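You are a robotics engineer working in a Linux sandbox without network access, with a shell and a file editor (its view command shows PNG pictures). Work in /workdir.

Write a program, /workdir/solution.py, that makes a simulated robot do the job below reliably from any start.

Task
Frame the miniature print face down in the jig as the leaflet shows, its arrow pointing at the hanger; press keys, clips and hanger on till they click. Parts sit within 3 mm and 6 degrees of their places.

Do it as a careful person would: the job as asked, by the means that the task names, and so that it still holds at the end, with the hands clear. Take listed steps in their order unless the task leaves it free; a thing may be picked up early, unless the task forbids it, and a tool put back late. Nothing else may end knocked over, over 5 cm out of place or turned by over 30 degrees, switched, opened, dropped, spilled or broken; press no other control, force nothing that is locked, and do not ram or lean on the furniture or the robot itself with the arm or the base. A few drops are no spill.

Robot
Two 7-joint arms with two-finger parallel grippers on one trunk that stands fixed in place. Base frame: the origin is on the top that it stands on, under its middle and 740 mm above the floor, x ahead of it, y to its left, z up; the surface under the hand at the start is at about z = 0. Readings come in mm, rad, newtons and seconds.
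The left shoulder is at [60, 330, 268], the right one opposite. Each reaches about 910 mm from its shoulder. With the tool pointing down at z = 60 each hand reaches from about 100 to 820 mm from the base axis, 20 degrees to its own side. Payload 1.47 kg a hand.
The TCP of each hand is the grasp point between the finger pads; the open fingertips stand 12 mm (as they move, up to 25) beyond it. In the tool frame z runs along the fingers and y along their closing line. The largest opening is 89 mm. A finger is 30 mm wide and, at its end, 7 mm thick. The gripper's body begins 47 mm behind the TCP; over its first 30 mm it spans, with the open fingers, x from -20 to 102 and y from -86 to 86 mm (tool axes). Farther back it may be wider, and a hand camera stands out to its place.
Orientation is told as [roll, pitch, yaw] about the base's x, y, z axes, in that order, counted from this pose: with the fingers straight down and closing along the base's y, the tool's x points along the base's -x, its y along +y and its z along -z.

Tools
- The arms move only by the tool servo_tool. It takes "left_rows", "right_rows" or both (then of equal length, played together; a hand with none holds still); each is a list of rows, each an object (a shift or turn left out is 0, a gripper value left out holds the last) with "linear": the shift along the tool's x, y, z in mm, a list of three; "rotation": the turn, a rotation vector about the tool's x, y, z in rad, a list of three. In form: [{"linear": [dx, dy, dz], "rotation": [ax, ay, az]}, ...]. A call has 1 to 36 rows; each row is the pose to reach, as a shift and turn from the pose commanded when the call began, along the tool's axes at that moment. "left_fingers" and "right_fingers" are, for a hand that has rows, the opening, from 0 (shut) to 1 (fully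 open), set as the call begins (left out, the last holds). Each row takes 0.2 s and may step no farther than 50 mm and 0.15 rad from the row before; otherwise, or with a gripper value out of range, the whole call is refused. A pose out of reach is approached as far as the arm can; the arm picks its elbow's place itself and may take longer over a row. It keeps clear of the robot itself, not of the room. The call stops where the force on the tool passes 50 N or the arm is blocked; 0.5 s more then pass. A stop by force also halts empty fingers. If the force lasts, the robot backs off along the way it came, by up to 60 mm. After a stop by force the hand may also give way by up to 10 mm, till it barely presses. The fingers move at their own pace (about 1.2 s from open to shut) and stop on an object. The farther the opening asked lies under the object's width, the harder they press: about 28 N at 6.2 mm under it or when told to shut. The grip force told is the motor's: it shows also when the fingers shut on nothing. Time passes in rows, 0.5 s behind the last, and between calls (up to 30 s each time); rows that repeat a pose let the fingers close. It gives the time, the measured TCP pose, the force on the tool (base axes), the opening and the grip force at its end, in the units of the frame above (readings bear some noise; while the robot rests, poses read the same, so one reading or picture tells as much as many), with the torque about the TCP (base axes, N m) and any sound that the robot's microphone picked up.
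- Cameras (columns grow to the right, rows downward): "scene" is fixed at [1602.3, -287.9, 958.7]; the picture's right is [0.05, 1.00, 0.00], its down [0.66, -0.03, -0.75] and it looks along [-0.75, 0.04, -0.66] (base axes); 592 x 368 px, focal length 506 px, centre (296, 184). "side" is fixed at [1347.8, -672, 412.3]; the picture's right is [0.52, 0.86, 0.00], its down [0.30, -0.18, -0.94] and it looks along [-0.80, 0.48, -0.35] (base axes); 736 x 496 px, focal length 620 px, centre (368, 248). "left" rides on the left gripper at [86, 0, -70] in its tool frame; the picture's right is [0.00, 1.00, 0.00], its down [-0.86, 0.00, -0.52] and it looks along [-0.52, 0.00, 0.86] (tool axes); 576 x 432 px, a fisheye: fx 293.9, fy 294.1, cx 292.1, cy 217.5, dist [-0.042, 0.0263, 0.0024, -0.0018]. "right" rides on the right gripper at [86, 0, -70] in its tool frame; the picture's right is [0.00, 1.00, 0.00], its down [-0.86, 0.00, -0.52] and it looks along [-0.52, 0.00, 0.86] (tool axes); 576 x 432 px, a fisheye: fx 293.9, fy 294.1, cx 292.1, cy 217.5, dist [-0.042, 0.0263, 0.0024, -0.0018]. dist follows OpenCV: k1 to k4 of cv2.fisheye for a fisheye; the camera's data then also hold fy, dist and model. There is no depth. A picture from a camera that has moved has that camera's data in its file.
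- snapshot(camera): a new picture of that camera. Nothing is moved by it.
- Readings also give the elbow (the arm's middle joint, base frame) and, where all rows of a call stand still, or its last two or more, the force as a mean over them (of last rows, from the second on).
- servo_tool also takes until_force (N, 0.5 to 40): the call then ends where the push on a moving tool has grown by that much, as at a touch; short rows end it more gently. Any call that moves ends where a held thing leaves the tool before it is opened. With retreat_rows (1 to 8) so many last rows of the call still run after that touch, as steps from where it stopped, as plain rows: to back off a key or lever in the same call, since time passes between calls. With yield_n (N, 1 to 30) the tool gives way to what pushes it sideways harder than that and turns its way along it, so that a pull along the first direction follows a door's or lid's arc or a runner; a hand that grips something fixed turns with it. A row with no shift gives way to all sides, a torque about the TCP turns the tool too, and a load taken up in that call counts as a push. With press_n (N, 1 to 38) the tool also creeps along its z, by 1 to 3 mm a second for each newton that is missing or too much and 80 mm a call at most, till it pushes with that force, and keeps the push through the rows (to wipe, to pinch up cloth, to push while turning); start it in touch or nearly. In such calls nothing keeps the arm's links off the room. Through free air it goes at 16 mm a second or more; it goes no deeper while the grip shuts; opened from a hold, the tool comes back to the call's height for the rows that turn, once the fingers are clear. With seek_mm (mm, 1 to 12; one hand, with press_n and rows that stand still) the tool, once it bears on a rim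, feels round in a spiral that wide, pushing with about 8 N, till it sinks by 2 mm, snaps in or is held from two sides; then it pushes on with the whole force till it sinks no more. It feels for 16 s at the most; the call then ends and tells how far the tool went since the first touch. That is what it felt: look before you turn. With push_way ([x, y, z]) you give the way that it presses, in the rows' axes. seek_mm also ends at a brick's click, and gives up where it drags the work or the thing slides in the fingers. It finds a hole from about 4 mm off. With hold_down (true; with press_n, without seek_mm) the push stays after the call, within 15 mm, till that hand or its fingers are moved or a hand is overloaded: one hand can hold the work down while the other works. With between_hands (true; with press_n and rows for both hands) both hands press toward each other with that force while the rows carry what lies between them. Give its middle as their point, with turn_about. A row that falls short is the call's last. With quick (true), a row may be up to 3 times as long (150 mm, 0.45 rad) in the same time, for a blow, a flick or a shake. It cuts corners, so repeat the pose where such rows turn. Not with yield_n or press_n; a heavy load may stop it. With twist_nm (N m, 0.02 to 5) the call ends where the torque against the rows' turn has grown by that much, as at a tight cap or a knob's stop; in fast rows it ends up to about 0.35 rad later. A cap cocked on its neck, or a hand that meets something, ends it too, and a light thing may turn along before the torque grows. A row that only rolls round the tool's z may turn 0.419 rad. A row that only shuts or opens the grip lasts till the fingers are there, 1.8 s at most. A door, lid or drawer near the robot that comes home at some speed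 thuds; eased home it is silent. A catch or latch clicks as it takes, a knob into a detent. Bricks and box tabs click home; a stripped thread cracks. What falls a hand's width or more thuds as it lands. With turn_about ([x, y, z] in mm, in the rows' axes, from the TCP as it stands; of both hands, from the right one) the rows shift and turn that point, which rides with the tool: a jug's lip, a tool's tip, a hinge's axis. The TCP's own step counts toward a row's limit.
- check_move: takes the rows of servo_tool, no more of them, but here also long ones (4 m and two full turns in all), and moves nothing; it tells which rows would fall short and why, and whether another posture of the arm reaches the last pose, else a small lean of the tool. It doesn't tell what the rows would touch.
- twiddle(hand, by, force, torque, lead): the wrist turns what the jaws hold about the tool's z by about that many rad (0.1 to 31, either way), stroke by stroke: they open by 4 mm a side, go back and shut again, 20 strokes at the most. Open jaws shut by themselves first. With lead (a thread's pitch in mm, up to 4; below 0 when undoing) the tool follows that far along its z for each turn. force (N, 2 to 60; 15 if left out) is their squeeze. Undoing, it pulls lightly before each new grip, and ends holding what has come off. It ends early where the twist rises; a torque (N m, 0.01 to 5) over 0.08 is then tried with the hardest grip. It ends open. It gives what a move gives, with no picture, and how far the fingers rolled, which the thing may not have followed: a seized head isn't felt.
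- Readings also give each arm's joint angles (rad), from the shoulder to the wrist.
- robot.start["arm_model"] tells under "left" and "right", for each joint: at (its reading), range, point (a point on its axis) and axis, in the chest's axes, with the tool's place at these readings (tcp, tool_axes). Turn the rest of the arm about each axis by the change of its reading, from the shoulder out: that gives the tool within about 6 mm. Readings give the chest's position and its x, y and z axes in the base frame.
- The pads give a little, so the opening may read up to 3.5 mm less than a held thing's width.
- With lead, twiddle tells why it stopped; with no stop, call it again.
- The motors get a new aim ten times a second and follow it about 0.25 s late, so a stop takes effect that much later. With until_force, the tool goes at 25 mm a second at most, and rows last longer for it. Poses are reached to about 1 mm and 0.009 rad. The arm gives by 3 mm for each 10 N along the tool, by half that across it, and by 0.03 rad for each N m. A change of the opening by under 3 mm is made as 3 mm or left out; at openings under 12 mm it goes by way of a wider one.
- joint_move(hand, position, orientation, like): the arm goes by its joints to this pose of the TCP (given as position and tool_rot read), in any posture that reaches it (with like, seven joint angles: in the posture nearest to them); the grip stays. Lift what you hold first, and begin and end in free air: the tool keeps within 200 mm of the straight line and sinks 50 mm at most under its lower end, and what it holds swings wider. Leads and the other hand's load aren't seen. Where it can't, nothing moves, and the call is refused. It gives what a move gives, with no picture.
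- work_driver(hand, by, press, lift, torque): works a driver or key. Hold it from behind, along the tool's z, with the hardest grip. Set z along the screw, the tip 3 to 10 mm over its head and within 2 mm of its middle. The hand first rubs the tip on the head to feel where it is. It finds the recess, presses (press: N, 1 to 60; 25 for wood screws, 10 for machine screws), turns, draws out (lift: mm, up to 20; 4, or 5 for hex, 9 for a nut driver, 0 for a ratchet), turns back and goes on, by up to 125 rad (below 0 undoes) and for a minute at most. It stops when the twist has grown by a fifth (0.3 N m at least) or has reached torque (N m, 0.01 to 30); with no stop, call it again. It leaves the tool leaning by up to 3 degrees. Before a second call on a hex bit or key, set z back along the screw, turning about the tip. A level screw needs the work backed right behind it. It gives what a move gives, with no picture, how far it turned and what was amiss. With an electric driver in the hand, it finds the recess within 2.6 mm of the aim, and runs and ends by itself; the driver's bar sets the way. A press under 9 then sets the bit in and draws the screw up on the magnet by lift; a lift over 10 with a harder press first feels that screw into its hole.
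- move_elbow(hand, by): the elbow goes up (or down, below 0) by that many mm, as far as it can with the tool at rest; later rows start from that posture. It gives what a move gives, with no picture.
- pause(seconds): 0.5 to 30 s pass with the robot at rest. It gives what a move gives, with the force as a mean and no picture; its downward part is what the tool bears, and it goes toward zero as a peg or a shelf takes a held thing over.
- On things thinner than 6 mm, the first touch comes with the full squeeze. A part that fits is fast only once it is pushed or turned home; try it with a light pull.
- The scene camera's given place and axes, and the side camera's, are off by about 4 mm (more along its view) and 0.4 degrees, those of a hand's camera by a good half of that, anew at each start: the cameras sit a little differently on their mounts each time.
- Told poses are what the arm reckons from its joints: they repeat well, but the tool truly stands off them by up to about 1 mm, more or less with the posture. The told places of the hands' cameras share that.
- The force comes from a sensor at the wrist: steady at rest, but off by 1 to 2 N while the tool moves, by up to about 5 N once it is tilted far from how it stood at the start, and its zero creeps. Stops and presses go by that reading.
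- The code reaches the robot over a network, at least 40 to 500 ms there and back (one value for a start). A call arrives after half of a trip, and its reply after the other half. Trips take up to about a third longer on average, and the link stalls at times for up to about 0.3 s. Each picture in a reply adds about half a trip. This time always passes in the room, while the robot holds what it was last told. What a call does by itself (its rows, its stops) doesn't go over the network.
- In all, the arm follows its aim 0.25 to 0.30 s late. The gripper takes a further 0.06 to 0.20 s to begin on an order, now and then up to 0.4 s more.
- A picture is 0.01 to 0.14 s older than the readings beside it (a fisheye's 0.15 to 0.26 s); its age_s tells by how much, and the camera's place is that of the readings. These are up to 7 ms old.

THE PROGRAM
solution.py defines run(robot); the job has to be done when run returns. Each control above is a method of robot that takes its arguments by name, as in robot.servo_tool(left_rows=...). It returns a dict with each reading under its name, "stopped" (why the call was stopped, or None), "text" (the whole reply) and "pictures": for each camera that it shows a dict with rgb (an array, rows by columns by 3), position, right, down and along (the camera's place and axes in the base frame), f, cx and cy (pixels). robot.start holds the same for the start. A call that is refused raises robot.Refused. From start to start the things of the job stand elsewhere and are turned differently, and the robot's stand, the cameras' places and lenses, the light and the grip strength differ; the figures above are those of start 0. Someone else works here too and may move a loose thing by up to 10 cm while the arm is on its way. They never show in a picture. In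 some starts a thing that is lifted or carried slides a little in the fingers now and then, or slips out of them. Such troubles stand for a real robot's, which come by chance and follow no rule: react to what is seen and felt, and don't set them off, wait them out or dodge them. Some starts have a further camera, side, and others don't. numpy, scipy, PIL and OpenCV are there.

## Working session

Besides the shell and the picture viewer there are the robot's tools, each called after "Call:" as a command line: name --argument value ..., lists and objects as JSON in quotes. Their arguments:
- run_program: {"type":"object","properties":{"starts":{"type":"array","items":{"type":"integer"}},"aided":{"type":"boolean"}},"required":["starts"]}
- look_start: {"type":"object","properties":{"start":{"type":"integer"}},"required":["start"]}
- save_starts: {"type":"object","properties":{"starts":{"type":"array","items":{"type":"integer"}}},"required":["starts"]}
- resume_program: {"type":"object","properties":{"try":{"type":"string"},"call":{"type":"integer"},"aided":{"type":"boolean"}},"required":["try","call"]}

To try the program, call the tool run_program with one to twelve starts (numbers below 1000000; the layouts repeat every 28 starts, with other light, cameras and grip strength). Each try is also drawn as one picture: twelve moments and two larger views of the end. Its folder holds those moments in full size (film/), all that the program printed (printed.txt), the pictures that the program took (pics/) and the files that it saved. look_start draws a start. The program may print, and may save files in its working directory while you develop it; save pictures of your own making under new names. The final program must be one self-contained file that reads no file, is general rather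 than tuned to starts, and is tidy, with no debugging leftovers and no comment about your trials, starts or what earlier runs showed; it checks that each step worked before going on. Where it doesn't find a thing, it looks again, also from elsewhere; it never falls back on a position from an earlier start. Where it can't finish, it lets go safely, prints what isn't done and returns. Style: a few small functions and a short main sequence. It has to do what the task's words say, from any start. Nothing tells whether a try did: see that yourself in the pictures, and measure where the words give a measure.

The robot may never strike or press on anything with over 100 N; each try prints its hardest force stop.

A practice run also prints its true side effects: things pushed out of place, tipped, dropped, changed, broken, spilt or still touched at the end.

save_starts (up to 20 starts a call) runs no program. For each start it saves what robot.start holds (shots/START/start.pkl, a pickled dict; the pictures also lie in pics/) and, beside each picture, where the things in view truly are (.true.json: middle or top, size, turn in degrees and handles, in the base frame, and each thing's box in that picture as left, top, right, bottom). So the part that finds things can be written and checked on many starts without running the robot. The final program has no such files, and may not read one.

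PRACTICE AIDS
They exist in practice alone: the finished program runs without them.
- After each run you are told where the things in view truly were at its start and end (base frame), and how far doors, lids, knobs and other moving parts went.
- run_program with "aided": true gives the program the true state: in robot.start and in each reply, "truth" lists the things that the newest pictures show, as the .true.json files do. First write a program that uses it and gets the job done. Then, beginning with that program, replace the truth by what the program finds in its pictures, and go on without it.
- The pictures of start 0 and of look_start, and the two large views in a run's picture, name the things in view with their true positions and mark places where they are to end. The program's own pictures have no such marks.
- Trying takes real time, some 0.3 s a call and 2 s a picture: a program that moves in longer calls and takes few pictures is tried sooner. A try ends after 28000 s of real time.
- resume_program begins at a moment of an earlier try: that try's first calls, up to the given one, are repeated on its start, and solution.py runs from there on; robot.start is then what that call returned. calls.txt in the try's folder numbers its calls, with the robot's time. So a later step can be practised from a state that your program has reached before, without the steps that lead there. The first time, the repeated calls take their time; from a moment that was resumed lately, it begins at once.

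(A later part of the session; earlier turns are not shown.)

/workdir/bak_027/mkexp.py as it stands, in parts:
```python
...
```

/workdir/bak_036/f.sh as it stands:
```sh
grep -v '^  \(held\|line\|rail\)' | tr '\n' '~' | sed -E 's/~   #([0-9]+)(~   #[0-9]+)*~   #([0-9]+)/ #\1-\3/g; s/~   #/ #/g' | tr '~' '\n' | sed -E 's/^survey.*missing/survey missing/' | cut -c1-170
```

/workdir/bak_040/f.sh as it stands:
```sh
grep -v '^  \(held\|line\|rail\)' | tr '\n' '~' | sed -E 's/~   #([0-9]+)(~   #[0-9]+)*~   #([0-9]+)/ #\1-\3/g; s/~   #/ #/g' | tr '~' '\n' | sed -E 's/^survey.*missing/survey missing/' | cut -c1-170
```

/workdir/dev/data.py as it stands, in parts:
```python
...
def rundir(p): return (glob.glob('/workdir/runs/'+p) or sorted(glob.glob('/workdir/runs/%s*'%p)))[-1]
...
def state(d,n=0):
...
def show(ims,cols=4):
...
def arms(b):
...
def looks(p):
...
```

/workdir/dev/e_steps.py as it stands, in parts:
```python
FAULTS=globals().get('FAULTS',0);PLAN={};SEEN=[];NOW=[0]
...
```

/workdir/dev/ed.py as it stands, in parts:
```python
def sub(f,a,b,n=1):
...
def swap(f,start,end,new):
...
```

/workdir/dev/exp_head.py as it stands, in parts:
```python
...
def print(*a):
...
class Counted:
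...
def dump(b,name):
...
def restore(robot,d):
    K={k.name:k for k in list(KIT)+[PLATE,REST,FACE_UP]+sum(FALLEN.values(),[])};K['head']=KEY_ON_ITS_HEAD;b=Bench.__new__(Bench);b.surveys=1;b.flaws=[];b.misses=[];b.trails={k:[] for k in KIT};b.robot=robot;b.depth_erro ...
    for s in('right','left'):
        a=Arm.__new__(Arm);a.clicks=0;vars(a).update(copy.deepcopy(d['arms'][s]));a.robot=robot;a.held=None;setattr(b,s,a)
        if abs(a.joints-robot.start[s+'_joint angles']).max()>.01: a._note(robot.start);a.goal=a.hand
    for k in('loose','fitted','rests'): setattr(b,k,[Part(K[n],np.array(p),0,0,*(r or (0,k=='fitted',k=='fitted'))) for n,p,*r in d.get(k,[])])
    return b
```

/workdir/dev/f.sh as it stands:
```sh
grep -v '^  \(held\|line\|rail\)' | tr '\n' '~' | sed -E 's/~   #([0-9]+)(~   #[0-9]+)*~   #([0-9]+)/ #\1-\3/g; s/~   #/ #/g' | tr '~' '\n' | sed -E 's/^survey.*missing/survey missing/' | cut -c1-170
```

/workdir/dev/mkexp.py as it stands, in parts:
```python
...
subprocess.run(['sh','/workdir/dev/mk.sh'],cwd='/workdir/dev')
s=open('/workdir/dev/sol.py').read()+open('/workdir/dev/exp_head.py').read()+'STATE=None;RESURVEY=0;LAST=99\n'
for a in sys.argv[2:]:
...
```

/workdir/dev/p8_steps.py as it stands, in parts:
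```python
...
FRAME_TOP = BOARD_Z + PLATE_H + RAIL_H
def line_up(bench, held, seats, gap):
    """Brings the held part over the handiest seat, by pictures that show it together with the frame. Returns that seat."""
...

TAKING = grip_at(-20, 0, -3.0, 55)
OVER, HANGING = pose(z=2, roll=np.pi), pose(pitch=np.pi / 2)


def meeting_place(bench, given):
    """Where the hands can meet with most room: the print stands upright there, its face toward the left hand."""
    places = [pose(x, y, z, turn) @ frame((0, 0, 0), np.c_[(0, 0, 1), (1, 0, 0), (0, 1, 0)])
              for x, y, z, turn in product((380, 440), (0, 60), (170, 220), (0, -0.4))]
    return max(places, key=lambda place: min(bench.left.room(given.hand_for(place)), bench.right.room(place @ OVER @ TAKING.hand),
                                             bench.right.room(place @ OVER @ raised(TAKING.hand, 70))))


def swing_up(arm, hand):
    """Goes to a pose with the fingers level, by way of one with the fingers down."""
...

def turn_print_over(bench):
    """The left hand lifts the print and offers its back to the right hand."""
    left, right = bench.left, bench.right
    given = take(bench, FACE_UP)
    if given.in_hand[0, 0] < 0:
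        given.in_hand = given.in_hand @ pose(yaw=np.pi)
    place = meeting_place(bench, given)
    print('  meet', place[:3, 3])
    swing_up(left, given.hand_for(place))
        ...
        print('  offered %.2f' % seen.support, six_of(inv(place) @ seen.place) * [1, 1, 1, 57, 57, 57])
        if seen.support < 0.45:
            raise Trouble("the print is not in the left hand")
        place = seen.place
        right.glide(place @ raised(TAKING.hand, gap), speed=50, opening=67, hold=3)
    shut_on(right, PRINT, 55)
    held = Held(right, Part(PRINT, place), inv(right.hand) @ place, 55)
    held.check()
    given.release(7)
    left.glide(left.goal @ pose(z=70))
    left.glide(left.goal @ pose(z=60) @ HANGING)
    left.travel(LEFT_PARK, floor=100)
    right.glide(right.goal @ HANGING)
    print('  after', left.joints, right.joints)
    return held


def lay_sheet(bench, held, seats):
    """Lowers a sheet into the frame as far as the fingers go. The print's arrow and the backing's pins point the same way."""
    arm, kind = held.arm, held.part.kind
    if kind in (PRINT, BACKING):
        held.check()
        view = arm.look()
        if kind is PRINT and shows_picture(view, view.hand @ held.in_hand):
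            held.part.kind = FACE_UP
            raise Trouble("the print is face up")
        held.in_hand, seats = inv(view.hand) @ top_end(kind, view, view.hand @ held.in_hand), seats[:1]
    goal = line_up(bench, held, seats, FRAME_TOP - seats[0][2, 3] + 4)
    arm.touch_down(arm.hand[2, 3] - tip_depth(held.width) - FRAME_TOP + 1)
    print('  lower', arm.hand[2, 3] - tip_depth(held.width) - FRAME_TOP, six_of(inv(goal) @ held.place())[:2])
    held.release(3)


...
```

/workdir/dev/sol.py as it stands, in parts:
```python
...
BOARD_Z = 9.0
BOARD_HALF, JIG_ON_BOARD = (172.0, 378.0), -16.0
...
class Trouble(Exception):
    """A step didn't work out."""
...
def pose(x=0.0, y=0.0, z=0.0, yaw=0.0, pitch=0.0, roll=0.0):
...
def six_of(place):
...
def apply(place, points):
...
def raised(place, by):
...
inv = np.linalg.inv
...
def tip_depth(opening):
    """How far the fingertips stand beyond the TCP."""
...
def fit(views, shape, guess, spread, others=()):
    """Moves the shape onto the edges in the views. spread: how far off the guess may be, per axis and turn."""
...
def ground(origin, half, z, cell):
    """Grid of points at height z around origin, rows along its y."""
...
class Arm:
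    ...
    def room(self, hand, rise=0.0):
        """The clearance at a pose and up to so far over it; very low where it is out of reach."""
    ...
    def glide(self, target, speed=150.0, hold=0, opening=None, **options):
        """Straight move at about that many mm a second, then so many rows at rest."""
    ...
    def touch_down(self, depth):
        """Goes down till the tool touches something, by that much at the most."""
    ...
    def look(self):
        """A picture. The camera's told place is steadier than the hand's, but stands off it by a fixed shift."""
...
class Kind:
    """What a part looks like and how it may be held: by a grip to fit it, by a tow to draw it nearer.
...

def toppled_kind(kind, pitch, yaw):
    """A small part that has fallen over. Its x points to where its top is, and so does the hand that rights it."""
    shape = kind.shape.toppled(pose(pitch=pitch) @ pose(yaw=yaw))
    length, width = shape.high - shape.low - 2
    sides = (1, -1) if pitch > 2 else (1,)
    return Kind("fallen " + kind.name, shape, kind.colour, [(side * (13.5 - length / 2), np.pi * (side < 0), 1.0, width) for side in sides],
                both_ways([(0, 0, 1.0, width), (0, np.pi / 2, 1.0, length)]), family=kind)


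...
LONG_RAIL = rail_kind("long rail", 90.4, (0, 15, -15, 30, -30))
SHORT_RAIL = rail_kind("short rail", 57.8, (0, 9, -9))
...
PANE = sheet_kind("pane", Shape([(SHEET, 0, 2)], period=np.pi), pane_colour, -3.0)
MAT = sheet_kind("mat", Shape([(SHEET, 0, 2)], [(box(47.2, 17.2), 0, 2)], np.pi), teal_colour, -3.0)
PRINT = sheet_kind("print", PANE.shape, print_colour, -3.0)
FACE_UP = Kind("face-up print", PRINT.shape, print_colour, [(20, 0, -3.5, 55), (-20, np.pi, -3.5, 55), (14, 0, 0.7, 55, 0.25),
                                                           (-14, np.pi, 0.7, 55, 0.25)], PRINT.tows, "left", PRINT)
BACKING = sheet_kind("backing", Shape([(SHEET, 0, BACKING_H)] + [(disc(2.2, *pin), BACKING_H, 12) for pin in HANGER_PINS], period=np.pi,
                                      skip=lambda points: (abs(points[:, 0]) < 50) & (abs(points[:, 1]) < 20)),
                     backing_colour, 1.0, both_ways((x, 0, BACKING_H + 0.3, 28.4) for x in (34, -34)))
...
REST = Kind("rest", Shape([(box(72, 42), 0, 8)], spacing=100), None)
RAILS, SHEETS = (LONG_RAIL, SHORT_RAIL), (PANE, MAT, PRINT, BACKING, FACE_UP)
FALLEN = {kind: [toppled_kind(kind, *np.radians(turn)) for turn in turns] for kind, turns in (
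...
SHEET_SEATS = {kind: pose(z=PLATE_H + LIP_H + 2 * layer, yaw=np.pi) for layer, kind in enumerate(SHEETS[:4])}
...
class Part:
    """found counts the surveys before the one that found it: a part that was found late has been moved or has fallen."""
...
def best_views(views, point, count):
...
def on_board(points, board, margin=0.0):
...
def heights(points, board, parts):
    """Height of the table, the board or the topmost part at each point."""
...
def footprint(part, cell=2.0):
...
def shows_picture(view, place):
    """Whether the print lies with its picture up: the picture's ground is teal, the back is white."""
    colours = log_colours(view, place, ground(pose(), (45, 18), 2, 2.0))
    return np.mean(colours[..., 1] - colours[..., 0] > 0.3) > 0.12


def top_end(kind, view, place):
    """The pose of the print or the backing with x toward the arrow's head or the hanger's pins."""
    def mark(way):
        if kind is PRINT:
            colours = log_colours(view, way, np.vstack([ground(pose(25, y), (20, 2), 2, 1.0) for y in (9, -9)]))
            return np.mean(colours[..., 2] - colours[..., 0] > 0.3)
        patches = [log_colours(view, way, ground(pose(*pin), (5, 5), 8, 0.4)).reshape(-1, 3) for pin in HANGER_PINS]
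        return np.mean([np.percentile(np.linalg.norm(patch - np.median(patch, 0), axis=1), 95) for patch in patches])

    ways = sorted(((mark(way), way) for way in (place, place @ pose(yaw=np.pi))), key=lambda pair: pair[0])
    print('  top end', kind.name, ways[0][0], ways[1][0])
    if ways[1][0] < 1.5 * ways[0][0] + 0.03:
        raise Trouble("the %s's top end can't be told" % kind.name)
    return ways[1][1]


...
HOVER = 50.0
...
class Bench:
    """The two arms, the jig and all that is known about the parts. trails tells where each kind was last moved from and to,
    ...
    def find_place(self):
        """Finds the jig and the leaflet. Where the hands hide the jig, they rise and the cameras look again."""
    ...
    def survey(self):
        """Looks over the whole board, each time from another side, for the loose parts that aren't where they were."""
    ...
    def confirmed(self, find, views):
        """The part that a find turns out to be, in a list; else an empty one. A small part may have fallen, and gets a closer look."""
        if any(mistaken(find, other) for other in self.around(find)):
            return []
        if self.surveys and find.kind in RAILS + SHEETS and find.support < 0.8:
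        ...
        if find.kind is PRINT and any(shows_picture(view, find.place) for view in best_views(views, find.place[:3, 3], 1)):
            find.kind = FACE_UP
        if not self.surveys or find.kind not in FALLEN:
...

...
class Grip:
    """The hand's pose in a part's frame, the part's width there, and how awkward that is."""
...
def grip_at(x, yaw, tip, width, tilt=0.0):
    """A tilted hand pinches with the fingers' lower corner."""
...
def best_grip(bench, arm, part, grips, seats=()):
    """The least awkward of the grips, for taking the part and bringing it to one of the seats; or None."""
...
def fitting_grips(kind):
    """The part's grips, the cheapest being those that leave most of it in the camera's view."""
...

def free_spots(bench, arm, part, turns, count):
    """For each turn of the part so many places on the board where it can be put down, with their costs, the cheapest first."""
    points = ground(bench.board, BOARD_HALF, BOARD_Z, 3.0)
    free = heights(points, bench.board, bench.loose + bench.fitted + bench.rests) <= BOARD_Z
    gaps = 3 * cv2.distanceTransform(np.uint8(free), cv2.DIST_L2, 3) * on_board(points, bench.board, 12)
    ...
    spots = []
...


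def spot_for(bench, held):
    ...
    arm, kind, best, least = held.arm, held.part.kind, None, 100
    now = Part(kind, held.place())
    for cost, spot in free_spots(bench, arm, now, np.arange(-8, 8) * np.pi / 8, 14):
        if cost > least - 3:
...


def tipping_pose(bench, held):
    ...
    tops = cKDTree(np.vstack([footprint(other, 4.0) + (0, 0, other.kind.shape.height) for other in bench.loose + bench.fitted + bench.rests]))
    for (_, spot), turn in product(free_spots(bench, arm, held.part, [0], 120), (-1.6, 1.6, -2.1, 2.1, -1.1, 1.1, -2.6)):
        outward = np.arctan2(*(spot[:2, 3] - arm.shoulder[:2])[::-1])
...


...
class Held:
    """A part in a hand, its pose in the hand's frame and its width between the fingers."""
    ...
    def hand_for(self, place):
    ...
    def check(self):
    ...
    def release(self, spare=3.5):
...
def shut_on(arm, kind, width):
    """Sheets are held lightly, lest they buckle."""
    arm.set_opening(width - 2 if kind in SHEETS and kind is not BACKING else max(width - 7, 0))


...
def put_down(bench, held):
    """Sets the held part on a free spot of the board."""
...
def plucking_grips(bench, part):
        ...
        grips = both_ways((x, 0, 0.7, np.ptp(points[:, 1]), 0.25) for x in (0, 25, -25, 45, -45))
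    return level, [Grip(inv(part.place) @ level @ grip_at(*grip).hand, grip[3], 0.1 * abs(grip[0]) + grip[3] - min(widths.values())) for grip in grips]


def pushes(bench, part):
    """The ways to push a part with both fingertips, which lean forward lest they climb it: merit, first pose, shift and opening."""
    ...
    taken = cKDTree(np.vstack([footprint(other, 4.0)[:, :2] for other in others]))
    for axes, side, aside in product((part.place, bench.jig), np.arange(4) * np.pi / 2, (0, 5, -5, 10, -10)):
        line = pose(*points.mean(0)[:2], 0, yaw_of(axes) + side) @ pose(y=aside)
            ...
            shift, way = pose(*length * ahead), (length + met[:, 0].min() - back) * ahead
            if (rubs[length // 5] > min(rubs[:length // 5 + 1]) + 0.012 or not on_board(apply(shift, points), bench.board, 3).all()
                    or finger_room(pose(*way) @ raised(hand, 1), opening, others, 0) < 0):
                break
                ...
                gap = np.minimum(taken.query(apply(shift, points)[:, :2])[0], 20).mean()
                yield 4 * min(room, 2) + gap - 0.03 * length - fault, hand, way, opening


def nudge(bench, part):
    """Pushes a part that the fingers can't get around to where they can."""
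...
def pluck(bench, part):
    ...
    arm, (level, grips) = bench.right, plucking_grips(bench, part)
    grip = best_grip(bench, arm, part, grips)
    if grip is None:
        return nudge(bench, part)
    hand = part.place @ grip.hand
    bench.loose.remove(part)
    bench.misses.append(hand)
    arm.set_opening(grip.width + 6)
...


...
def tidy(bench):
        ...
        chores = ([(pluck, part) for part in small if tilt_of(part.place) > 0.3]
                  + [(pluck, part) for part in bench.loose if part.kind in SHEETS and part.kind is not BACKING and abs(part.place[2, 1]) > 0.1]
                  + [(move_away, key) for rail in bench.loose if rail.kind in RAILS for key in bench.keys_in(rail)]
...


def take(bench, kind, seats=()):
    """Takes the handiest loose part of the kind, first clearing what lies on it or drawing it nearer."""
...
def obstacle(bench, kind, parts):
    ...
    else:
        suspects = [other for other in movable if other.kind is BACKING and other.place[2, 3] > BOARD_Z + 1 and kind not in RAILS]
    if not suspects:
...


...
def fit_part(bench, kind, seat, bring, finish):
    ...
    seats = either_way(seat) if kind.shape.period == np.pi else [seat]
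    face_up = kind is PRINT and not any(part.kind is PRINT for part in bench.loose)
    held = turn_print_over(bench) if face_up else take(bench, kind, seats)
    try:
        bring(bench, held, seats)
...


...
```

View /tmp/a.png

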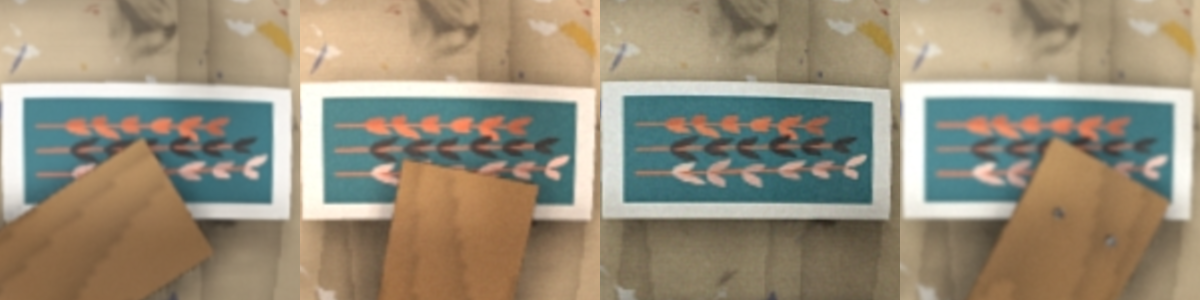

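```bash
cd /workdir; grep -h "top end backing" runs/0[23]*/log.txt runs/040*/log.txt | awk '{printf "%.2f/%.2f\n",$4,$5}' | sort -t/ -k2 | tr '\n' ' '; echo; grep -h "top end print" runs/0[23]*/log.txt runs/040*/log.txt | awk '{printf "%.2f/%.2f\n",$4,$5}' | sort -t/ -k2 | tr '\n' ' '; echo; cat dev/ed.py; cat runs/040_start58/log.txt | sh dev/f.sh | grep -A200 "FAULT edge mat" | grep "nudge\|wipe \[\|TROUB\|pluck" | head -40
```

```text
0.13/0.13 0.14/0.14 0.13/0.15 0.14/0.16 0.14/0.16 0.15/0.17 0.15/0.17 0.12/0.54 0.10/0.55 0.14/0.56 0.19/0.56 0.19/0.56 0.15/0.57 0.10/0.58 0.14/0.58 0.17/0.58 0.20/0.58 0.09/0.59 0.11/0.59 0.11/0.59 0.12/0.59 0.16/0.59 0.14/0.60 0.19/0.60 0.14/0.61 0.21/0.61 0.13/0.62 0.15/0.63 0.11/0.64 0.13/0.64 0.13/0.64 0.27/0.64 0.17/0.65 0.14/0.66 0.16/0.67 0.19/0.67 0.11/0.68 0.12/0.69 0.13/0.69 0.20/0.69 0.10/0.70 0.19/0.71 0.14/0.72 0.13/0.73 0.16/0.73 0.22/0.73 0.15/0.74 0.17/0.74 0.11/0.76 0.20/0.78 0.22/0.79 0.04/0.81 0.12/0.82 0.15/0.82 0.21/0.82 0.21/0.84 0.18/0.85 0.16/0.89 0.12/0.90 0.14/0.92 0.12/0.94 0.06/0.96 0.11/0.96 0.13/0.96 0.16/0.96 0.09/0.98 0.04/0.99 0.09/0.99 0.11/0.99 0.13/1.00 0.15/1.00 0.12/1.01 0.11/1.02 0.15/1.03 0.06/1.04 0.10/1.04 0.07/1.07 0.15/1.08 0.10/1.09 0.07/1.12 
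0.00/0.24 0.00/0.24 0.00/0.24 0.00/0.24 0.00/0.24 0.00/0.25 0.00/0.25 0.00/0.25 0.00/0.25 0.00/0.25 0.00/0.25 0.00/0.25 0.00/0.25 0.00/0.25 0.00/0.25 0.00/0.25 0.00/0.25 0.00/0.26 0.00/0.26 0.00/0.26 0.00/0.26 0.00/0.26 0.00/0.26 0.00/0.26 0.00/0.26 0.00/0.26 0.00/0.26 0.00/0.26 0.00/0.26 0.00/0.26 0.00/0.26 0.00/0.26 0.00/0.26 0.00/0.26 0.00/0.26 0.00/0.26 0.00/0.27 0.00/0.27 0.00/0.27 0.00/0.27 0.00/0.27 0.00/0.27 0.00/0.27 0.00/0.27 0.00/0.27 0.00/0.27 0.00/0.27 0.00/0.27 0.00/0.27 0.00/0.27 0.00/0.27 0.00/0.27 0.00/0.27 0.00/0.27 0.00/0.27 0.00/0.27 0.00/0.27 0.00/0.27 0.00/0.28 0.00/0.28 0.00/0.28 0.00/0.28 0.00/0.28 0.00/0.28 0.00/0.28 0.00/0.29 0.00/0.29 
def sub(f,a,b,n=1):
    s=open(f).read();assert a in s,(f,a);open(f,'w').write(s.replace(a,b) if n==0 else s.replace(a,b,n))
def swap(f,start,end,new):
    s=open(f).read();a=s.index(start);b=s.index(end,a+1) if end else len(s);open(f,'w').write(s[:a]+new+s[b:])
TROUBLE dropped 594 #127
  nudge mat 15.103623422054 [ 568.44 -338.19   25.51] [86.67 90.98  0.  ]
  wipe [10.96 11.86  0.17] [86.67 90.98  0.  ] True [-2.   0.  -0.3] #141-150
  nudge mat 16.946450966653952 [ 584.88 -329.63   23.14] [-62.36 -65.6    0.  ]
  wipe [-42.04 -43.93   1.1 ] [-62.36 -65.6    0.  ] True [-0.4  1.5 -0.6] #151-160
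  nudge mat 6.151631694230636 [ 555.29 -384.03   16.64] [15.36 20.4   0.  ]
  wipe [15.17 20.28  0.03] [15.36 20.4   0.  ] False [-2.   0.3 -1. ] #161-170
  nudge mat 8.980463750731783 [ 574.33 -367.59    9.  ] [-16.56 -19.39   0.  ]
  wipe [-16.46 -19.72   4.21] [-16.56 -19.39   0.  ] False [-1.2  0.1 -0.9] #171-180
  nudge mat 6.628530063455254 [ 574.63 -367.81    9.  ] [16.58 19.38  0.  ]
  wipe [16.97 19.23  0.66] [16.58 19.38  0.  ] False [-1.6  0.1 -0.9] #181-190
  nudge mat 7.684395741464316 [ 590.5 -349.5    9. ] [16.98 19.02  0.  ]
  wipe [16.32 17.08 -0.09] [16.98 19.02  0.  ] True [-1.5  0.  -0.4] #203-212
TROUBLE no mat can be got at 946 #216-226
  nudge mat 6.6291599753120565 [ 607.41 -331.47    9.  ] [-17.25 -18.78   0.  ]
  wipe [-17.56 -19.38   0.76] [-17.25 -18.78   0.  ] False [-1.3 -0.1 -0.2] #227-236
  nudge mat 7.020832018994366 [ 591.46 -348.8     9.  ] [-17.16 -18.87   0.  ]
  wipe [-17.27 -19.3    0.76] [-17.16 -18.87   0.  ] False [-1.   0.   0.3] #237-246
  nudge mat 5.202522602631615 [ 575.28 -366.22    9.  ] [-17.94 -18.12   0.  ]
  wipe [-15.08 -16.45   0.79] [-17.94 -18.12   0.  ] True [-1.3 -0.5 -0.8] #247-256
  nudge mat 8.31023790105554 [ 558.94 -380.84    9.  ] [-17.98 -18.08   0.  ]
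  wipe [-17.72 -17.93   3.71] [-17.98 -18.08   0.  ] False [-1.2 -0.4 -1.3] #257-266
TROUBLE no mat can be got at 1157 #270-280
  nudge mat 8.35468469604613 [ 558.67 -380.53    9.  ] [-17.99 -18.07   0.  ]
  wipe [-17.88 -18.3    3.51] [-17.99 -18.07   0.  ] False [-1.  -0.2 -1.1] #281-290
  nudge mat 6.54543717130452 [ 558.74 -381.03    9.  ] [18.02 18.04  0.  ]
  wipe [18.44 18.12  0.66] [18.02 18.04  0.  ] False [-1.5 -0.3 -1.1] #291-300
  nudge mat 6.557430057338998 [ 575.38 -364.09    9.  ] [-17.9  -18.16   0.  ]
  wipe [-18.1  -17.82   3.56] [-17.9  -18.16   0.  ] False [-1.  0. -1.] #301-310
  nudge mat 6.386607019290316 [ 575.27 -363.97    9.  ] [17.84 18.23  0.  ]
  wipe [18.16 18.85  0.36] [17.84 18.23  0.  ] False [-1.6 -0.2 -1.3] #311-320
TROUBLE no mat can be got at 1357 #321-331
  nudge mat 18.109995138293215 [ 592.19 -346.11    9.  ] [87.28 90.18  0.  ]
  wipe [87.23 90.64 -0.04] [87.28 90.18  0.  ] False [-1.8 -0.5 -1. ] #332-341
  wipe [-11.05  11.56   0.  ] [-11.02  10.9    0.  ] False [-1.4 -0.4 -0.5]
  wipe [ 10.94 -10.86   0.2 ] [ 11.02 -10.9   -0.  ] False [-1.7 -0.2 -0.7]
  wipe [10.44 11.    0.3 ] [10.9  11.02  0.  ] False [-1.7 -0.4 -0.5]
  wipe [-10.96 -11.     0.1 ] [-10.9  -11.02  -0.  ] False [-1.4 -0.4 -0.6]
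TROUBLE dropped 1592 #365
```

```bash
cd /workdir; cat runs/040_start65/log.txt | sh dev/f.sh | grep -A400 "FAULT transit print" | grep "nudge\|wipe \[\|TROUB\|pluck\|put down\|lost\|missing\|gone\|pick" | head -70; python3 - <<'EOF'
import sys; sys.path.insert(0,'/workdir/dev')
from data import *
d,get,L=looks('040_start58');print(len(L))
EOF
```

```text
TROUBLE dropped 1235 #276
  lost at [ 482.03 -176.69   73.81] #277-286
gone ['clip'] #287-289
survey missing ['clip']
  pluck print 53.139956158630056 52.4 27.2 [ 0.52 -0.6  -0.43]
  put down [ 85. 132.] -0.30113328608469203 #296-305
gone ['print'] #306-308
survey missing ['clip']
  pluck print 54.03641427838478 46.8 1.6 [ 1.5  -1.29  9.52]
TROUBLE the print is not in the fingers 1399 #318
  lost at [ 495.18 -108.6    57.21] #319-328
gone [] #329-331
survey missing ['clip']
  pluck print 54.22244104200049 53.6 26.8 [ 0.82  0.25 -0.65]
TROUBLE the print is not in the fingers 1463 #335
  lost at [ 493.56 -106.97   57.6 ] #336-345
gone [] #346-348
survey missing ['clip']
  pluck print 54.03789481223356 46.1 1.1 [1.07 0.01 3.22]
TROUBLE the print is not in the fingers 1565 #364
  lost at [ 491.54 -110.26   59.5 ] #365-374
gone [] #375-377
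survey missing ['clip']
  pluck print 53.95671107741917 53.6 27.1 [ 0.43 -0.03 -0.69]
  put down [ 94. 129.] 1.3110629765686266 #387-396
gone ['print'] #397-399
survey missing ['clip']
  pluck print 53.61069522786643 53.2 27.0 [ 0.48  0.54 -0.65]
  put down [106. 126.] 0.1999996705238516 #412-421
gone ['print'] #422-424
survey missing ['clip']
  pluck print 53.65458104307439 53.2 27.1 [-0.21  0.32 -0.84]
  put down [106. 126.] 0.5755558556919382 #440-449
gone ['print'] #450-452
survey missing ['clip']
  pluck print 53.90078974581522 53.2 16.1 [ 1.13  0.25 -0.8 ]
  put down [106. 126.] -3.294761086181097e-07 #462-471
gone ['print'] #472-474
survey missing ['clip']
  pluck print 53.71403137201462 53.2 27.1 [-0.64  0.08 -0.63]
  put down [106. 126.] -0.09985666706573326 #478-487
gone ['print'] #488-490
survey missing ['clip']
  pluck print 53.75568251178652 52.9 21.5 [ 1.09 -1.87 -0.53]
TROUBLE the print is not in the fingers 2072 #500
  lost at [514.61 -96.87  34.05] #501-510
gone [] #511-513
survey missing ['clip']
  pluck print 53.58161538843012 52.9 26.9 [ 0.16 -0.12 -0.55]
TROUBLE the print is not in the fingers 2145 #520
  lost at [515.72 -97.86  17.15] #521-530
gone [] #531-533
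survey missing ['clip']
  pluck print 53.49633254946367 53.2 26.6 [ 0.7  -0.71 -0.57]
  put down [106. 126.] 0.010935300414192994 #552-561
gone ['print'] #562-564
survey missing ['clip']
  pluck print 53.55211812192735 53.2 26.7 [ 0.34  1.38 -0.36]
  put down [106. 126.] -0.005188046293422843 #580-589
gone ['print'] #590-592
survey missing ['clip']
  pluck print 53.72697845669879 52.9 16.3 [ 1.5  -1.16 -0.53]
  put down [106. 126.] -3.2947610151268236e-07 #599-608
gone ['print'] #609-611
survey missing ['clip']
  pluck print 53.61389541969132 53.2 26.6 [ 0.95 -0.29 -0.75]
  put down [106. 126.] -0.04825252090964938 #621-630
gone ['print'] #631-633
survey missing ['clip']
  pluck print 53.49484435655075 53.2 26.8 [-0.54  0.52 -0.47]
443
```

```bash
cd /workdir/dev; cat runs 2>/dev/null; cat ../runs/040_start65/log.txt | sh f.sh | grep -A400 "FAULT transit print" | sed -n '2,16p;75,110p' | cut -c1-150; cat > t6.py <<'EOF'
from data import *
ims=[]
d,get,L=looks('040_start65')
for k in(287,306,307,423,424): ims.append(cv2.resize(get(k).rgb.astype(np.uint8),(576,432)))
d,get,L=looks('040_start58')
vs=best_views([get(j) for j in range(257,267)],np.array([575,-365,9.]),1)
ims.append(vs[0].rgb.astype(np.uint8))
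show(ims,3)
EOF
python3 t6.py
```

```text
TROUBLE dropped 1235 #276
  lost at [ 482.03 -176.69   73.81] #277-286
  jig 0.732969 [ 0.33 -0.1   0.06]
gone ['clip'] #287-289
  examine 3 [ 800.68 -364.67    9.  ] [9.] fallen clip 0.19/0.49 [ 802.05 -365.63    1.76] tilt 1.04 #290-292
  examine 3 [ 800.42 -363.35    9.  ] [9.] fallen clip 0.21/0.59 [ 802.89 -365.73    2.04] tilt 1.14 #293-295
  examine 3 [ 458.89 -226.13   36.89] [23. 39.] fallen clip 0.02/0.32 [ 457.14 -221.99   26.71] tilt 0.45
survey missing ['clip']
  pluck print 53.139956158630056 52.4 27.2 [ 0.52 -0.6  -0.43]
  spot 6.901711381222942
  put down [ 85. 132.] -0.30113328608469203 #296-305
  jig 0.7210373 [ 0.3   0.23 -0.04]
gone ['print'] #306-308
  examine 3 [ 800.49 -364.35    9.  ] [9.] fallen clip 0.20/0.49 [ 802.11 -365.68    1.57] tilt 1.04 #309-311
  examine 3 [ 800.48 -363.2     9.  ] [9.] fallen clip 0.23/0.58 [ 802.84 -364.52    0.93] tilt 1.21 #312-314
  pluck print 53.65458104307439 53.2 27.1 [-0.21  0.32 -0.84]
  spot 4.615377152347462
  put down [106. 126.] 0.5755558556919382 #440-449
  jig 0.75413233 [ 0.39 -0.16  0.09]
gone ['print'] #450-452
  examine 3 [ 800.64 -365.07    9.  ] [9.] fallen clip 0.22/0.55 [ 803.76 -364.79    3.2 ] tilt 1.24 #453-455
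  examine 3 [ 474.36 -134.38   23.62] [ 9. 24.] clip 0.03/0.28 [ 470.51 -126.63   15.97] tilt 0.36 #456-458
  examine 3 [ 489.61 -136.03   23.09] [ 9. 25.] clip 0.00/0.00 [ 496.92 -130.86   23.09] tilt 0.00 #459-461
  examine 3 [ 517.61 -120.42   23.55] [ 9. 25.] clip 0.00/0.00 [ 525.1  -115.51   23.55] tilt 0.00
survey missing ['clip']
   !! ['stopped in row 3 (right hand): the held thing left the tool; the commanded pose is now the measured one']
  pluck print 53.90078974581522 53.2 16.1 [ 1.13  0.25 -0.8 ]
  spot 4.6161630978869805
  put down [106. 126.] -3.294761086181097e-07 #462-471
  jig 0.7548261 [ 0.07  0.04 -0.02]
gone ['print'] #472-474
  examine 3 [565.56 -92.76  23.4 ] [ 9. 25.] clip 0.00/0.00 [572.71 -87.37  23.4 ] tilt 0.00 #475-477
  examine 3 [557.54 -97.4   23.47] [ 9. 25.] clip 0.00/0.00 [ 549.33 -100.97   23.47] tilt 0.00
survey missing ['clip']
  pluck print 53.71403137201462 53.2 27.1 [-0.64  0.08 -0.63]
  spot 4.801442510537831
  put down [106. 126.] -0.09985666706573326 #478-487
  jig 0.6781656 [0.02 0.31 0.03]
gone ['print'] #488-490
  examine 3 [ 800.38 -364.12    9.  ] [9.] fallen clip 0.22/0.48 [ 800.5  -366.52   -0.65] tilt 1.04 #491-493
  examine 3 [564.16 -93.77  23.78] [ 9. 25.] clip 0.00/0.00 [556.06 -97.57  23.78] tilt 0.00 #494-496
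  examine 3 [569.47 -80.47  23.84] [ 9. 24.] clip 0.00/0.00 [572.72 -88.81  23.84] tilt 0.00 #497-499
  examine 3 [ 486.72 -136.95   23.3 ] [ 9. 25.] fallen clip 0.09/0.29 [ 490.14 -135.89   10.66] tilt 0.00
survey missing ['clip']
   !! ['stopped in row 3 (right hand): the held thing left the tool; the commanded pose is now the measured one']
  pluck print 53.75568251178652 52.9 21.5 [ 1.09 -1.87 -0.53]
   !! ['stopped in row 3 (right hand): the held thing left the tool; the commanded pose is now the measured one']
TROUBLE the print is not in the fingers 2072 #500
  lost at [514.61 -96.87  34.05] #501-510
  jig 0.7797415 [ 0.25 -0.12  0.04]
gone [] #511-513
```

View /tmp/a.png

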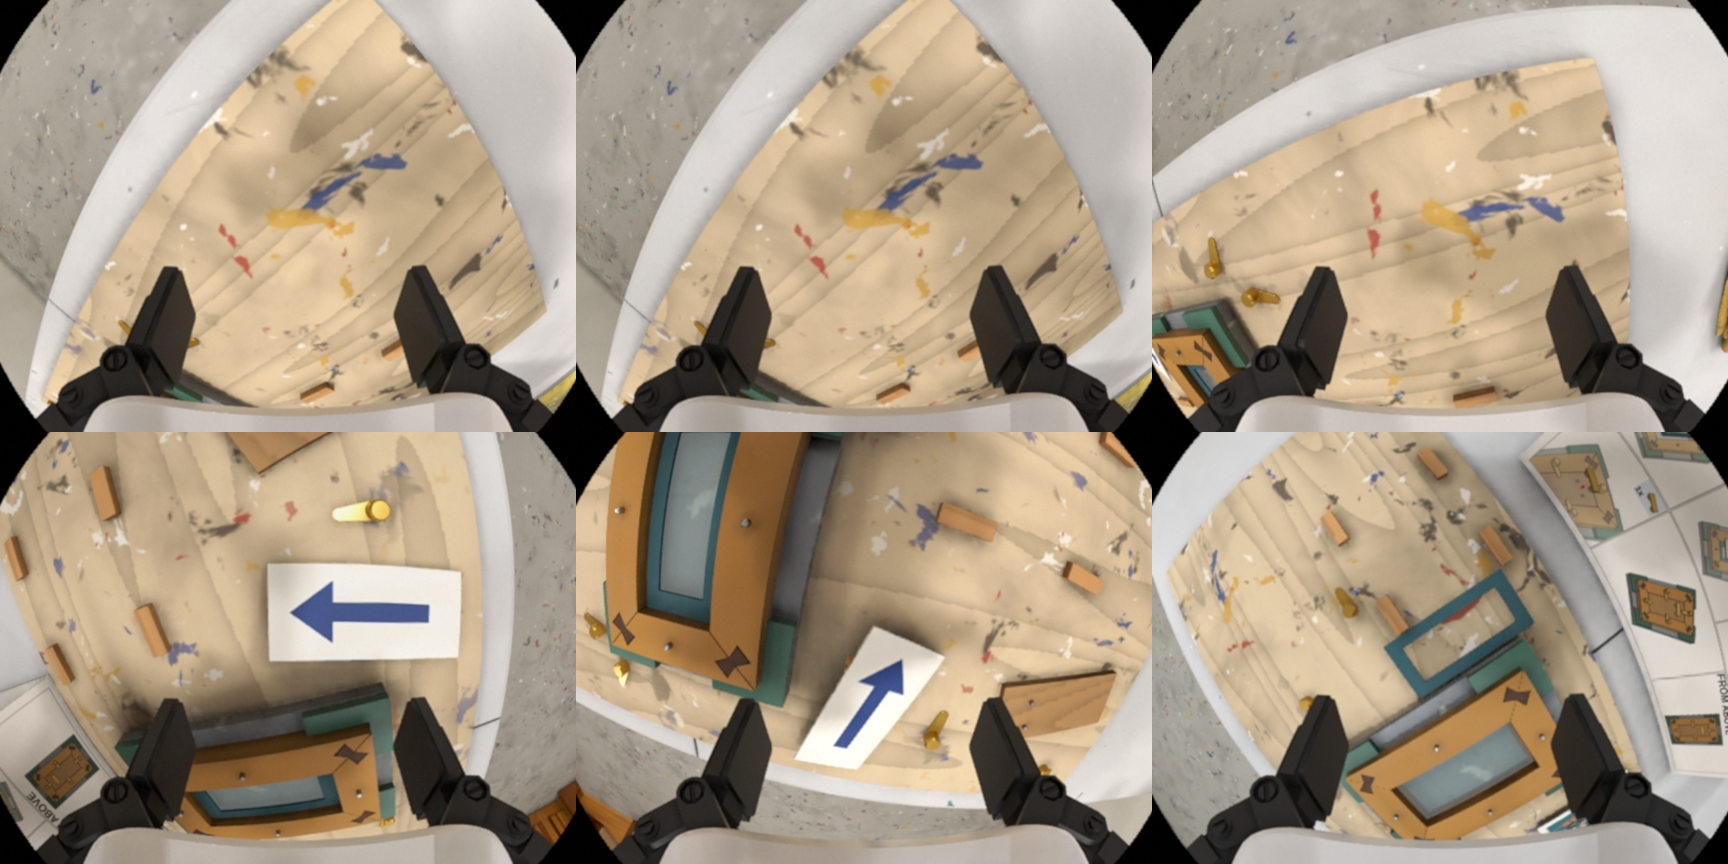

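```bash
cd /workdir/dev
cat > /tmp/e1.py <<'EOF'
from ed import *
f='p6_parts.py'
sub(f,'''    return np.mean(colours[..., 1] - colours[..., 0] > 0.3) > 0.12''','''    return np.mean((colours[..., 1] - colours[..., 0] > 0.3) & (colours[..., 2] - colours[..., 1] < 0.3)) > 0.12''')
sub(f,"the picture's ground is teal, the back is white.","the picture's ground is teal, the back is white with a blue arrow.")
sub(f,'''"""The pose of the print or the backing with x toward the arrow's head or the hanger's pins."""''','''"""The pose of the print or the backing with x toward the arrow's head or the hanger's pins; None if these don't show."""''')
swap(f,"    if ways[1][0] < 1.5 * ways[0][0] + 0.03:",None,'''    clear = not shows_picture(view, place) if kind is PRINT else ways[1][0] > 0.35
    return ways[1][1] if clear and ways[1][0] > 1.5 * ways[0][0] + 0.03 else None
''')
swap(f,'FACE_UP = Kind(','BACKING = sheet_kind','')
sub(f,'''def toppled_kind(''','''def overturned_kind(kind, name):
    """A sheet that lies wrong side up. The left hand takes it off its middle, which leaves room for the right hand."""
    tip = kind.grips[0][2] - 0.5
    grips = [(20, 0, tip, 55), (-20, np.pi, tip, 55), (14, 0, 0.7, 55, 0.25), (-14, np.pi, 0.7, 55, 0.25)]
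    return Kind(name, kind.shape, kind.colour, grips, kind.tows[:2], "left", kind)


def toppled_kind(''')
sub(f,'''RAILS, SHEETS = (LONG_RAIL, SHORT_RAIL), (PANE, MAT, PRINT, BACKING, FACE_UP)''','''OVERTURNED = {PRINT: overturned_kind(PRINT, "face-up print"), BACKING: overturned_kind(BACKING, "upside-down backing")}
RAILS, SHEETS = (LONG_RAIL, SHORT_RAIL), (PANE, MAT, PRINT, BACKING, *OVERTURNED.values())''')
f='p7_bench.py'
sub(f,'find.kind = FACE_UP','find.kind = OVERTURNED[PRINT]')
sub(f,'kind in SHEETS and kind is not BACKING else max','kind in SHEETS and kind.family is not BACKING else max')
sub(f,'part.kind in SHEETS and part.kind is not BACKING and','part.kind in SHEETS and part.kind.family is not BACKING and')
sub(f,'other.kind is BACKING and other.place','other.kind.family is BACKING and other.place')
sub(f,'''def free_spots(bench, arm, part, turns, count):
    """For each turn of the part so many places on the board where it can be put down, with their costs, the cheapest first."""
    points = ground(bench.board, BOARD_HALF, BOARD_Z, 3.0)
    free = heights(points, bench.board, bench.loose + bench.fitted + bench.rests) <= BOARD_Z''','''def free_spots(bench, held, turns, count):
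    """For each turn of a held part so many places where it can be put down, with their costs, the cheapest first.
    The place that it came from is not among them, as it may have hidden something."""
    arm, part, points = held.arm, Part(held.part.kind, held.place()), ground(bench.board, BOARD_HALF, BOARD_Z, 3.0)
    free = heights(points, bench.board, bench.loose + bench.fitted + bench.rests + [held.part]) <= BOARD_Z''')
sub(f,'''    now = Part(kind, held.place())
    for cost, spot in free_spots(bench, arm, now, np''','''    for cost, spot in free_spots(bench, held, np''')
sub(f,'free_spots(bench, arm, held.part, [0], 120)','free_spots(bench, held, [0], 120)')
sub(f,'(0, 5, -5, 10, -10)):','(0, 5, -5, 10, -10, 16, -16)):')
sub(f,'''            if (rubs[length // 5] > min(rubs[:length // 5 + 1]) + 0.012 or not on_board(apply(shift, points), bench.board, 3).all()
''','''            rub = max(rubs[:length // 5 + 1]) - rubs[0]
            if (rub > 0.06 or not on_board(apply(shift, points), bench.board, 3).all()
''')
sub(f,'gap - 0.03 * length - fault, hand','gap - 0.03 * length - 250 * rub - fault, hand')
sub(f,'''    return level, [Grip(inv(part.place) @ level @ grip_at(*grip).hand, grip[3], 0.1 * abs(grip[0]) + grip[3] - min(widths.values())) for grip in grips]
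''','''    return level, [Grip(inv(part.place) @ level @ grip_at(*grip).hand, grip[3], 0.1 * abs(grip[0]) + grip[3] - min(widths.values())) for grip in grips]
''')
sub(f,'''    grip = best_grip(bench, arm, part, grips)
    if grip is None:
        return nudge(bench, part)
''','''    grip = best_grip(bench, arm, part, grips)
    if grip is None and part.kind in SHEETS and footprint(part)[:, 2].min() > BOARD_Z + 4:
        level, grip = part.place, best_grip(bench, arm, part, fitting_grips(part.kind))
    if grip is None:
        return nudge(bench, part)
''')
f='p8_steps.py'
sub(f,'''TAKING = grip_at(-20, 0, -3.0, 55)
OVER, HANGING = pose(z=2, roll=np.pi), pose(pitch=np.pi / 2)


def meeting_place(bench, given):
    """Where the hands can meet with most room: the print stands upright there, its face toward the left hand."""''','''HANGING = pose(pitch=np.pi / 2)


def meeting_place(bench, given, taking):
    """Where the hands can meet with most room: the sheet stands upright there, between them."""''')
sub(f,'''bench.right.room(place @ OVER @ TAKING.hand),
                                             bench.right.room(place @ OVER @ raised(TAKING.hand, 70))))''','''bench.right.room(place @ taking),
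                                             bench.right.room(place @ raised(taking, -70))))''')
swap(f,'def turn_print_over','    given.release(7)','''def turn_over(bench, kind):
    """The left hand lifts a sheet that lies wrong side up and offers its other side to the right hand."""
    left, right = bench.left, bench.right
    over, taking = pose(z=kind.shape.prisms[0][2], roll=np.pi), grip_at(*kind.grips[0]).hand
    given = take(bench, OVERTURNED[kind])
    if given.in_hand[0, 0] < 0:
        given.in_hand = given.in_hand @ pose(yaw=np.pi)
    place = meeting_place(bench, given, over @ taking)
    print('  meet', place[:3, 3])
    swing_up(left, given.hand_for(place))
    given.check()
    place = place @ over
    swing_up(right, place @ raised(taking, 70))
    for gap in (30, 0):
        seen = fit([right.look()], kind.shape, place, (6, 5, 5, 0.03, 0.03, 0.03))
        print('  offered %.2f' % seen.support, six_of(inv(place) @ seen.place) * [1, 1, 1, 57, 57, 57])
        if seen.support < 0.45:
            raise Trouble("the %s is not in the left hand" % kind.name)
        place = seen.place
        right.glide(place @ raised(taking, gap), speed=50, opening=67, hold=3)
    shut_on(right, kind, 55)
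    held = Held(right, Part(kind, place), inv(right.hand) @ place, 55)
    held.check()
''')
swap(f,'def lay_sheet','    arm.touch_down(arm.hand[2, 3] - tip_depth(held.width) - FRAME_TOP + 1)','''def fetch_right_side_up(bench, kind, seats):
    """Takes the print or the backing, turned over if need be, and tells its top end."""
    held = take(bench, kind, seats) if any(part.kind is kind for part in bench.loose) else turn_over(bench, kind)
    for turned in (False, True):
        held.check()
        view = held.arm.look()
        place = top_end(kind, view, view.hand @ held.in_hand)
        if place is not None:
            held.in_hand = inv(view.hand) @ place
            return held
        if not turned:
            held.part.kind = OVERTURNED[kind]
            put_down(bench, held)
            held = turn_over(bench, kind)
    raise Trouble("the %s's top end can't be told" % kind.name)


def lay_sheet(bench, held, seats):
    """Lowers a sheet into the frame as far as the fingers go. The print's arrow and the backing's pins point the same way."""
    arm = held.arm
    goal = line_up(bench, held, seats[:1] if held.part.kind in OVERTURNED else seats, FRAME_TOP - seats[0][2, 3] + 4)
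''')
f='p9_main.py'
sub(f,'''    face_up = kind is PRINT and not any(part.kind is PRINT for part in bench.loose)
    held = turn_print_over(bench) if face_up else take(bench, kind, seats)
''','''    held = (fetch_right_side_up if kind in OVERTURNED else take)(bench, kind, seats)
''')
for f in('data.py','exp_head.py'): sub(f,'FACE_UP]','*OVERTURNED.values()]')
EOF
PYTHONPATH=. python3 /tmp/e1.py; sh mk.sh; grep -n "FACE_UP\|TAKING\|OVER\b" sol.py; grep -n "def raised" -A4 sol.py; grep -n "def tipping_pose" -A14 sol.py
```

```text
1055:HOVER = 50.0
1219:    return 0.6 * (ROOMY - arm.room(hand, HOVER))
1308:        if on_board(spot[:3, 3], bench.board, 30) and gaps.min() > 4 and arm.room(hand, HOVER) > 12:
1372:    arm.travel(raised(part.place @ grip.hand, HOVER), HOVER)
1398:    arm.shift(z=HOVER, speed=80, hold=2)
1401:        arm.touch_down(HOVER + 1)
1417:    arm.shift(z=HOVER)
1481:        if min(arm.room(hand, HOVER), arm.room(pose(*way) @ hand, HOVER)) > 5:
1510:    arm.shift(z=HOVER, speed=80, hold=2)
1536:    arm.shift(z=HOVER)
58:def raised(place, by):
59-    return pose(z=by) @ place
60-
61-
62-def either_way(place):
1300:def tipping_pose(bench, held):
1301-    """A pose in which the hand, tipped far back, can set a fallen part on a free spot."""
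1302-    arm = held.arm
1303-    tops = cKDTree(np.vstack([footprint(other, 4.0) + (0, 0, other.kind.shape.height) for other in bench.loose + bench.fitted + bench.rests]))
1304-    for (_, spot), turn in product(free_spots(bench, held, [0], 120), (-1.6, 1.6, -2.1, 2.1, -1.1, 1.1, -2.6)):
1305-        outward = np.arctan2(*(spot[:2, 3] - arm.shoulder[:2])[::-1])
1306-        hand = pose(*spot[:3, 3], outward + turn, -1.12) @ pose(15, 0, tip_depth(held.width))
1307-        gaps = tops.query(apply(hand, HAND_BALLS[:, :3]))[0] - HAND_BALLS[:, 3]
1308-        if on_board(spot[:3, 3], bench.board, 30) and gaps.min() > 4 and arm.room(hand, HOVER) > 12:
1309-            return hand
1310-    raise Trouble("no free spot for the %s" % held.part.kind.name)
1311-
1312-
1313-# ---------------------------------------------------------------- handling one part
1314-
```

```bash
cd /workdir/dev; cat > t7.py <<'EOF'
from data import *
for r,kind in(('040_start60',PANE),('040_start61',OVERTURNED[PRINT]),('040_start62',MAT)):
    b=arms(state(rundir(r),99));part=[p for p in b.loose if p.kind is kind][0]
    t=time.time();P=sorted(pushes(b,part),key=lambda p:-p[0]);print(r,len(P),time.time()-t, footprint(part)[:,2].min(), best_grip(b,b.right,part,fitting_grips(kind)) is not None)
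    for m,h,w,o in P[:4]: print('  %.1f'%m,apply(inv(b.jig),h[:3,3]),inv(b.jig)[:3,:3]@w,o,b.right.room(h,HOVER))
EOF
python3 t7.py; sed -n '1440,1462p' ../runs/040_start64/calls.txt | cut -c1-150
```

```text
040_start60 24 4.165456295013428 9.19577493554031 True
  -0.8 [ -86.97 -101.56   28.32] [25.51  0.   -0.  ] 19.848571004109203 25.0
  -0.8 [ -86.98 -101.75   28.32] [25.51  0.07 -0.  ] 19.541071560511 25.0
  -1.5 [ -86.97 -101.56   28.32] [40.51  0.   -0.  ] 19.848571004109203 25.0
  -1.5 [ -86.98 -101.75   28.32] [40.51  0.11 -0.  ] 19.541071560511 25.0
040_start61 22 4.614424228668213 9.649563318968696 False
  16.7 [-54.66  96.9   27.93] [90.39  6.08 -0.  ] 0.0 25.0
  11.6 [-55.04 101.69  28.  ] [90.5 -0.  -0. ] 2.6868505567165926 25.0
  1.6 [-54.66  96.9   27.93] [60.46  4.07 -0.  ] 0.0 25.0
  1.0 [-54.66  96.9   27.93] [25.54  1.72 -0.  ] 0.0 25.0
040_start62 0 1.8337228298187256 32.20920474341305 True
1440 2446.2 s snapshot
1441 2446.5 s snapshot
1442 2446.8 s snapshot
1443 2447.8 s servo_tool
1444 2448.8 s servo_tool
1445 2450.1 s servo_tool
1446 2451.3 s joint_move
1447 2452.8 s servo_tool
1448 2454.9 s servo_tool
1449 2456.6 s servo_tool
1450 2457.7 s servo_tool
1451 2459.5 s servo_tool
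1452 2460.8 s servo_tool
1453 2461.7 s servo_tool
1454 2463.3 s joint_move
1455 2464.5 s servo_tool
1456 2464.7 s snapshot
1457 2466.5 s joint_move
1458 2467.8 s servo_tool
1459 2467.9 s snapshot
1460 2469.9 s joint_move
1461 2471.1 s servo_tool
1462 2471.3 s snapshot
```

```bash
cd /workdir/dev; cat > e_turn.py <<'EOF'
def run(robot):
    robot=Counted(robot,0)
    try:
        b=Bench(robot);b.find_place();b.survey();dump(b,'s0')
        for p in b.loose:
            if p.kind is BACKING: p.kind=OVERTURNED[BACKING]
        held=fetch_right_side_up(b,BACKING,[b.jig@SHEET_SEATS[BACKING]])
        b.right.look();put_down(b,held);b.right.look()
        print('DONE',robot.n)
    except Trouble as e: print('Not done',e);b.right.look()
    except Exception as e: print('CRASH',traceback.format_exc())
EOF
python3 mkexp.py e_turn.py
```

```text
(no output)
```

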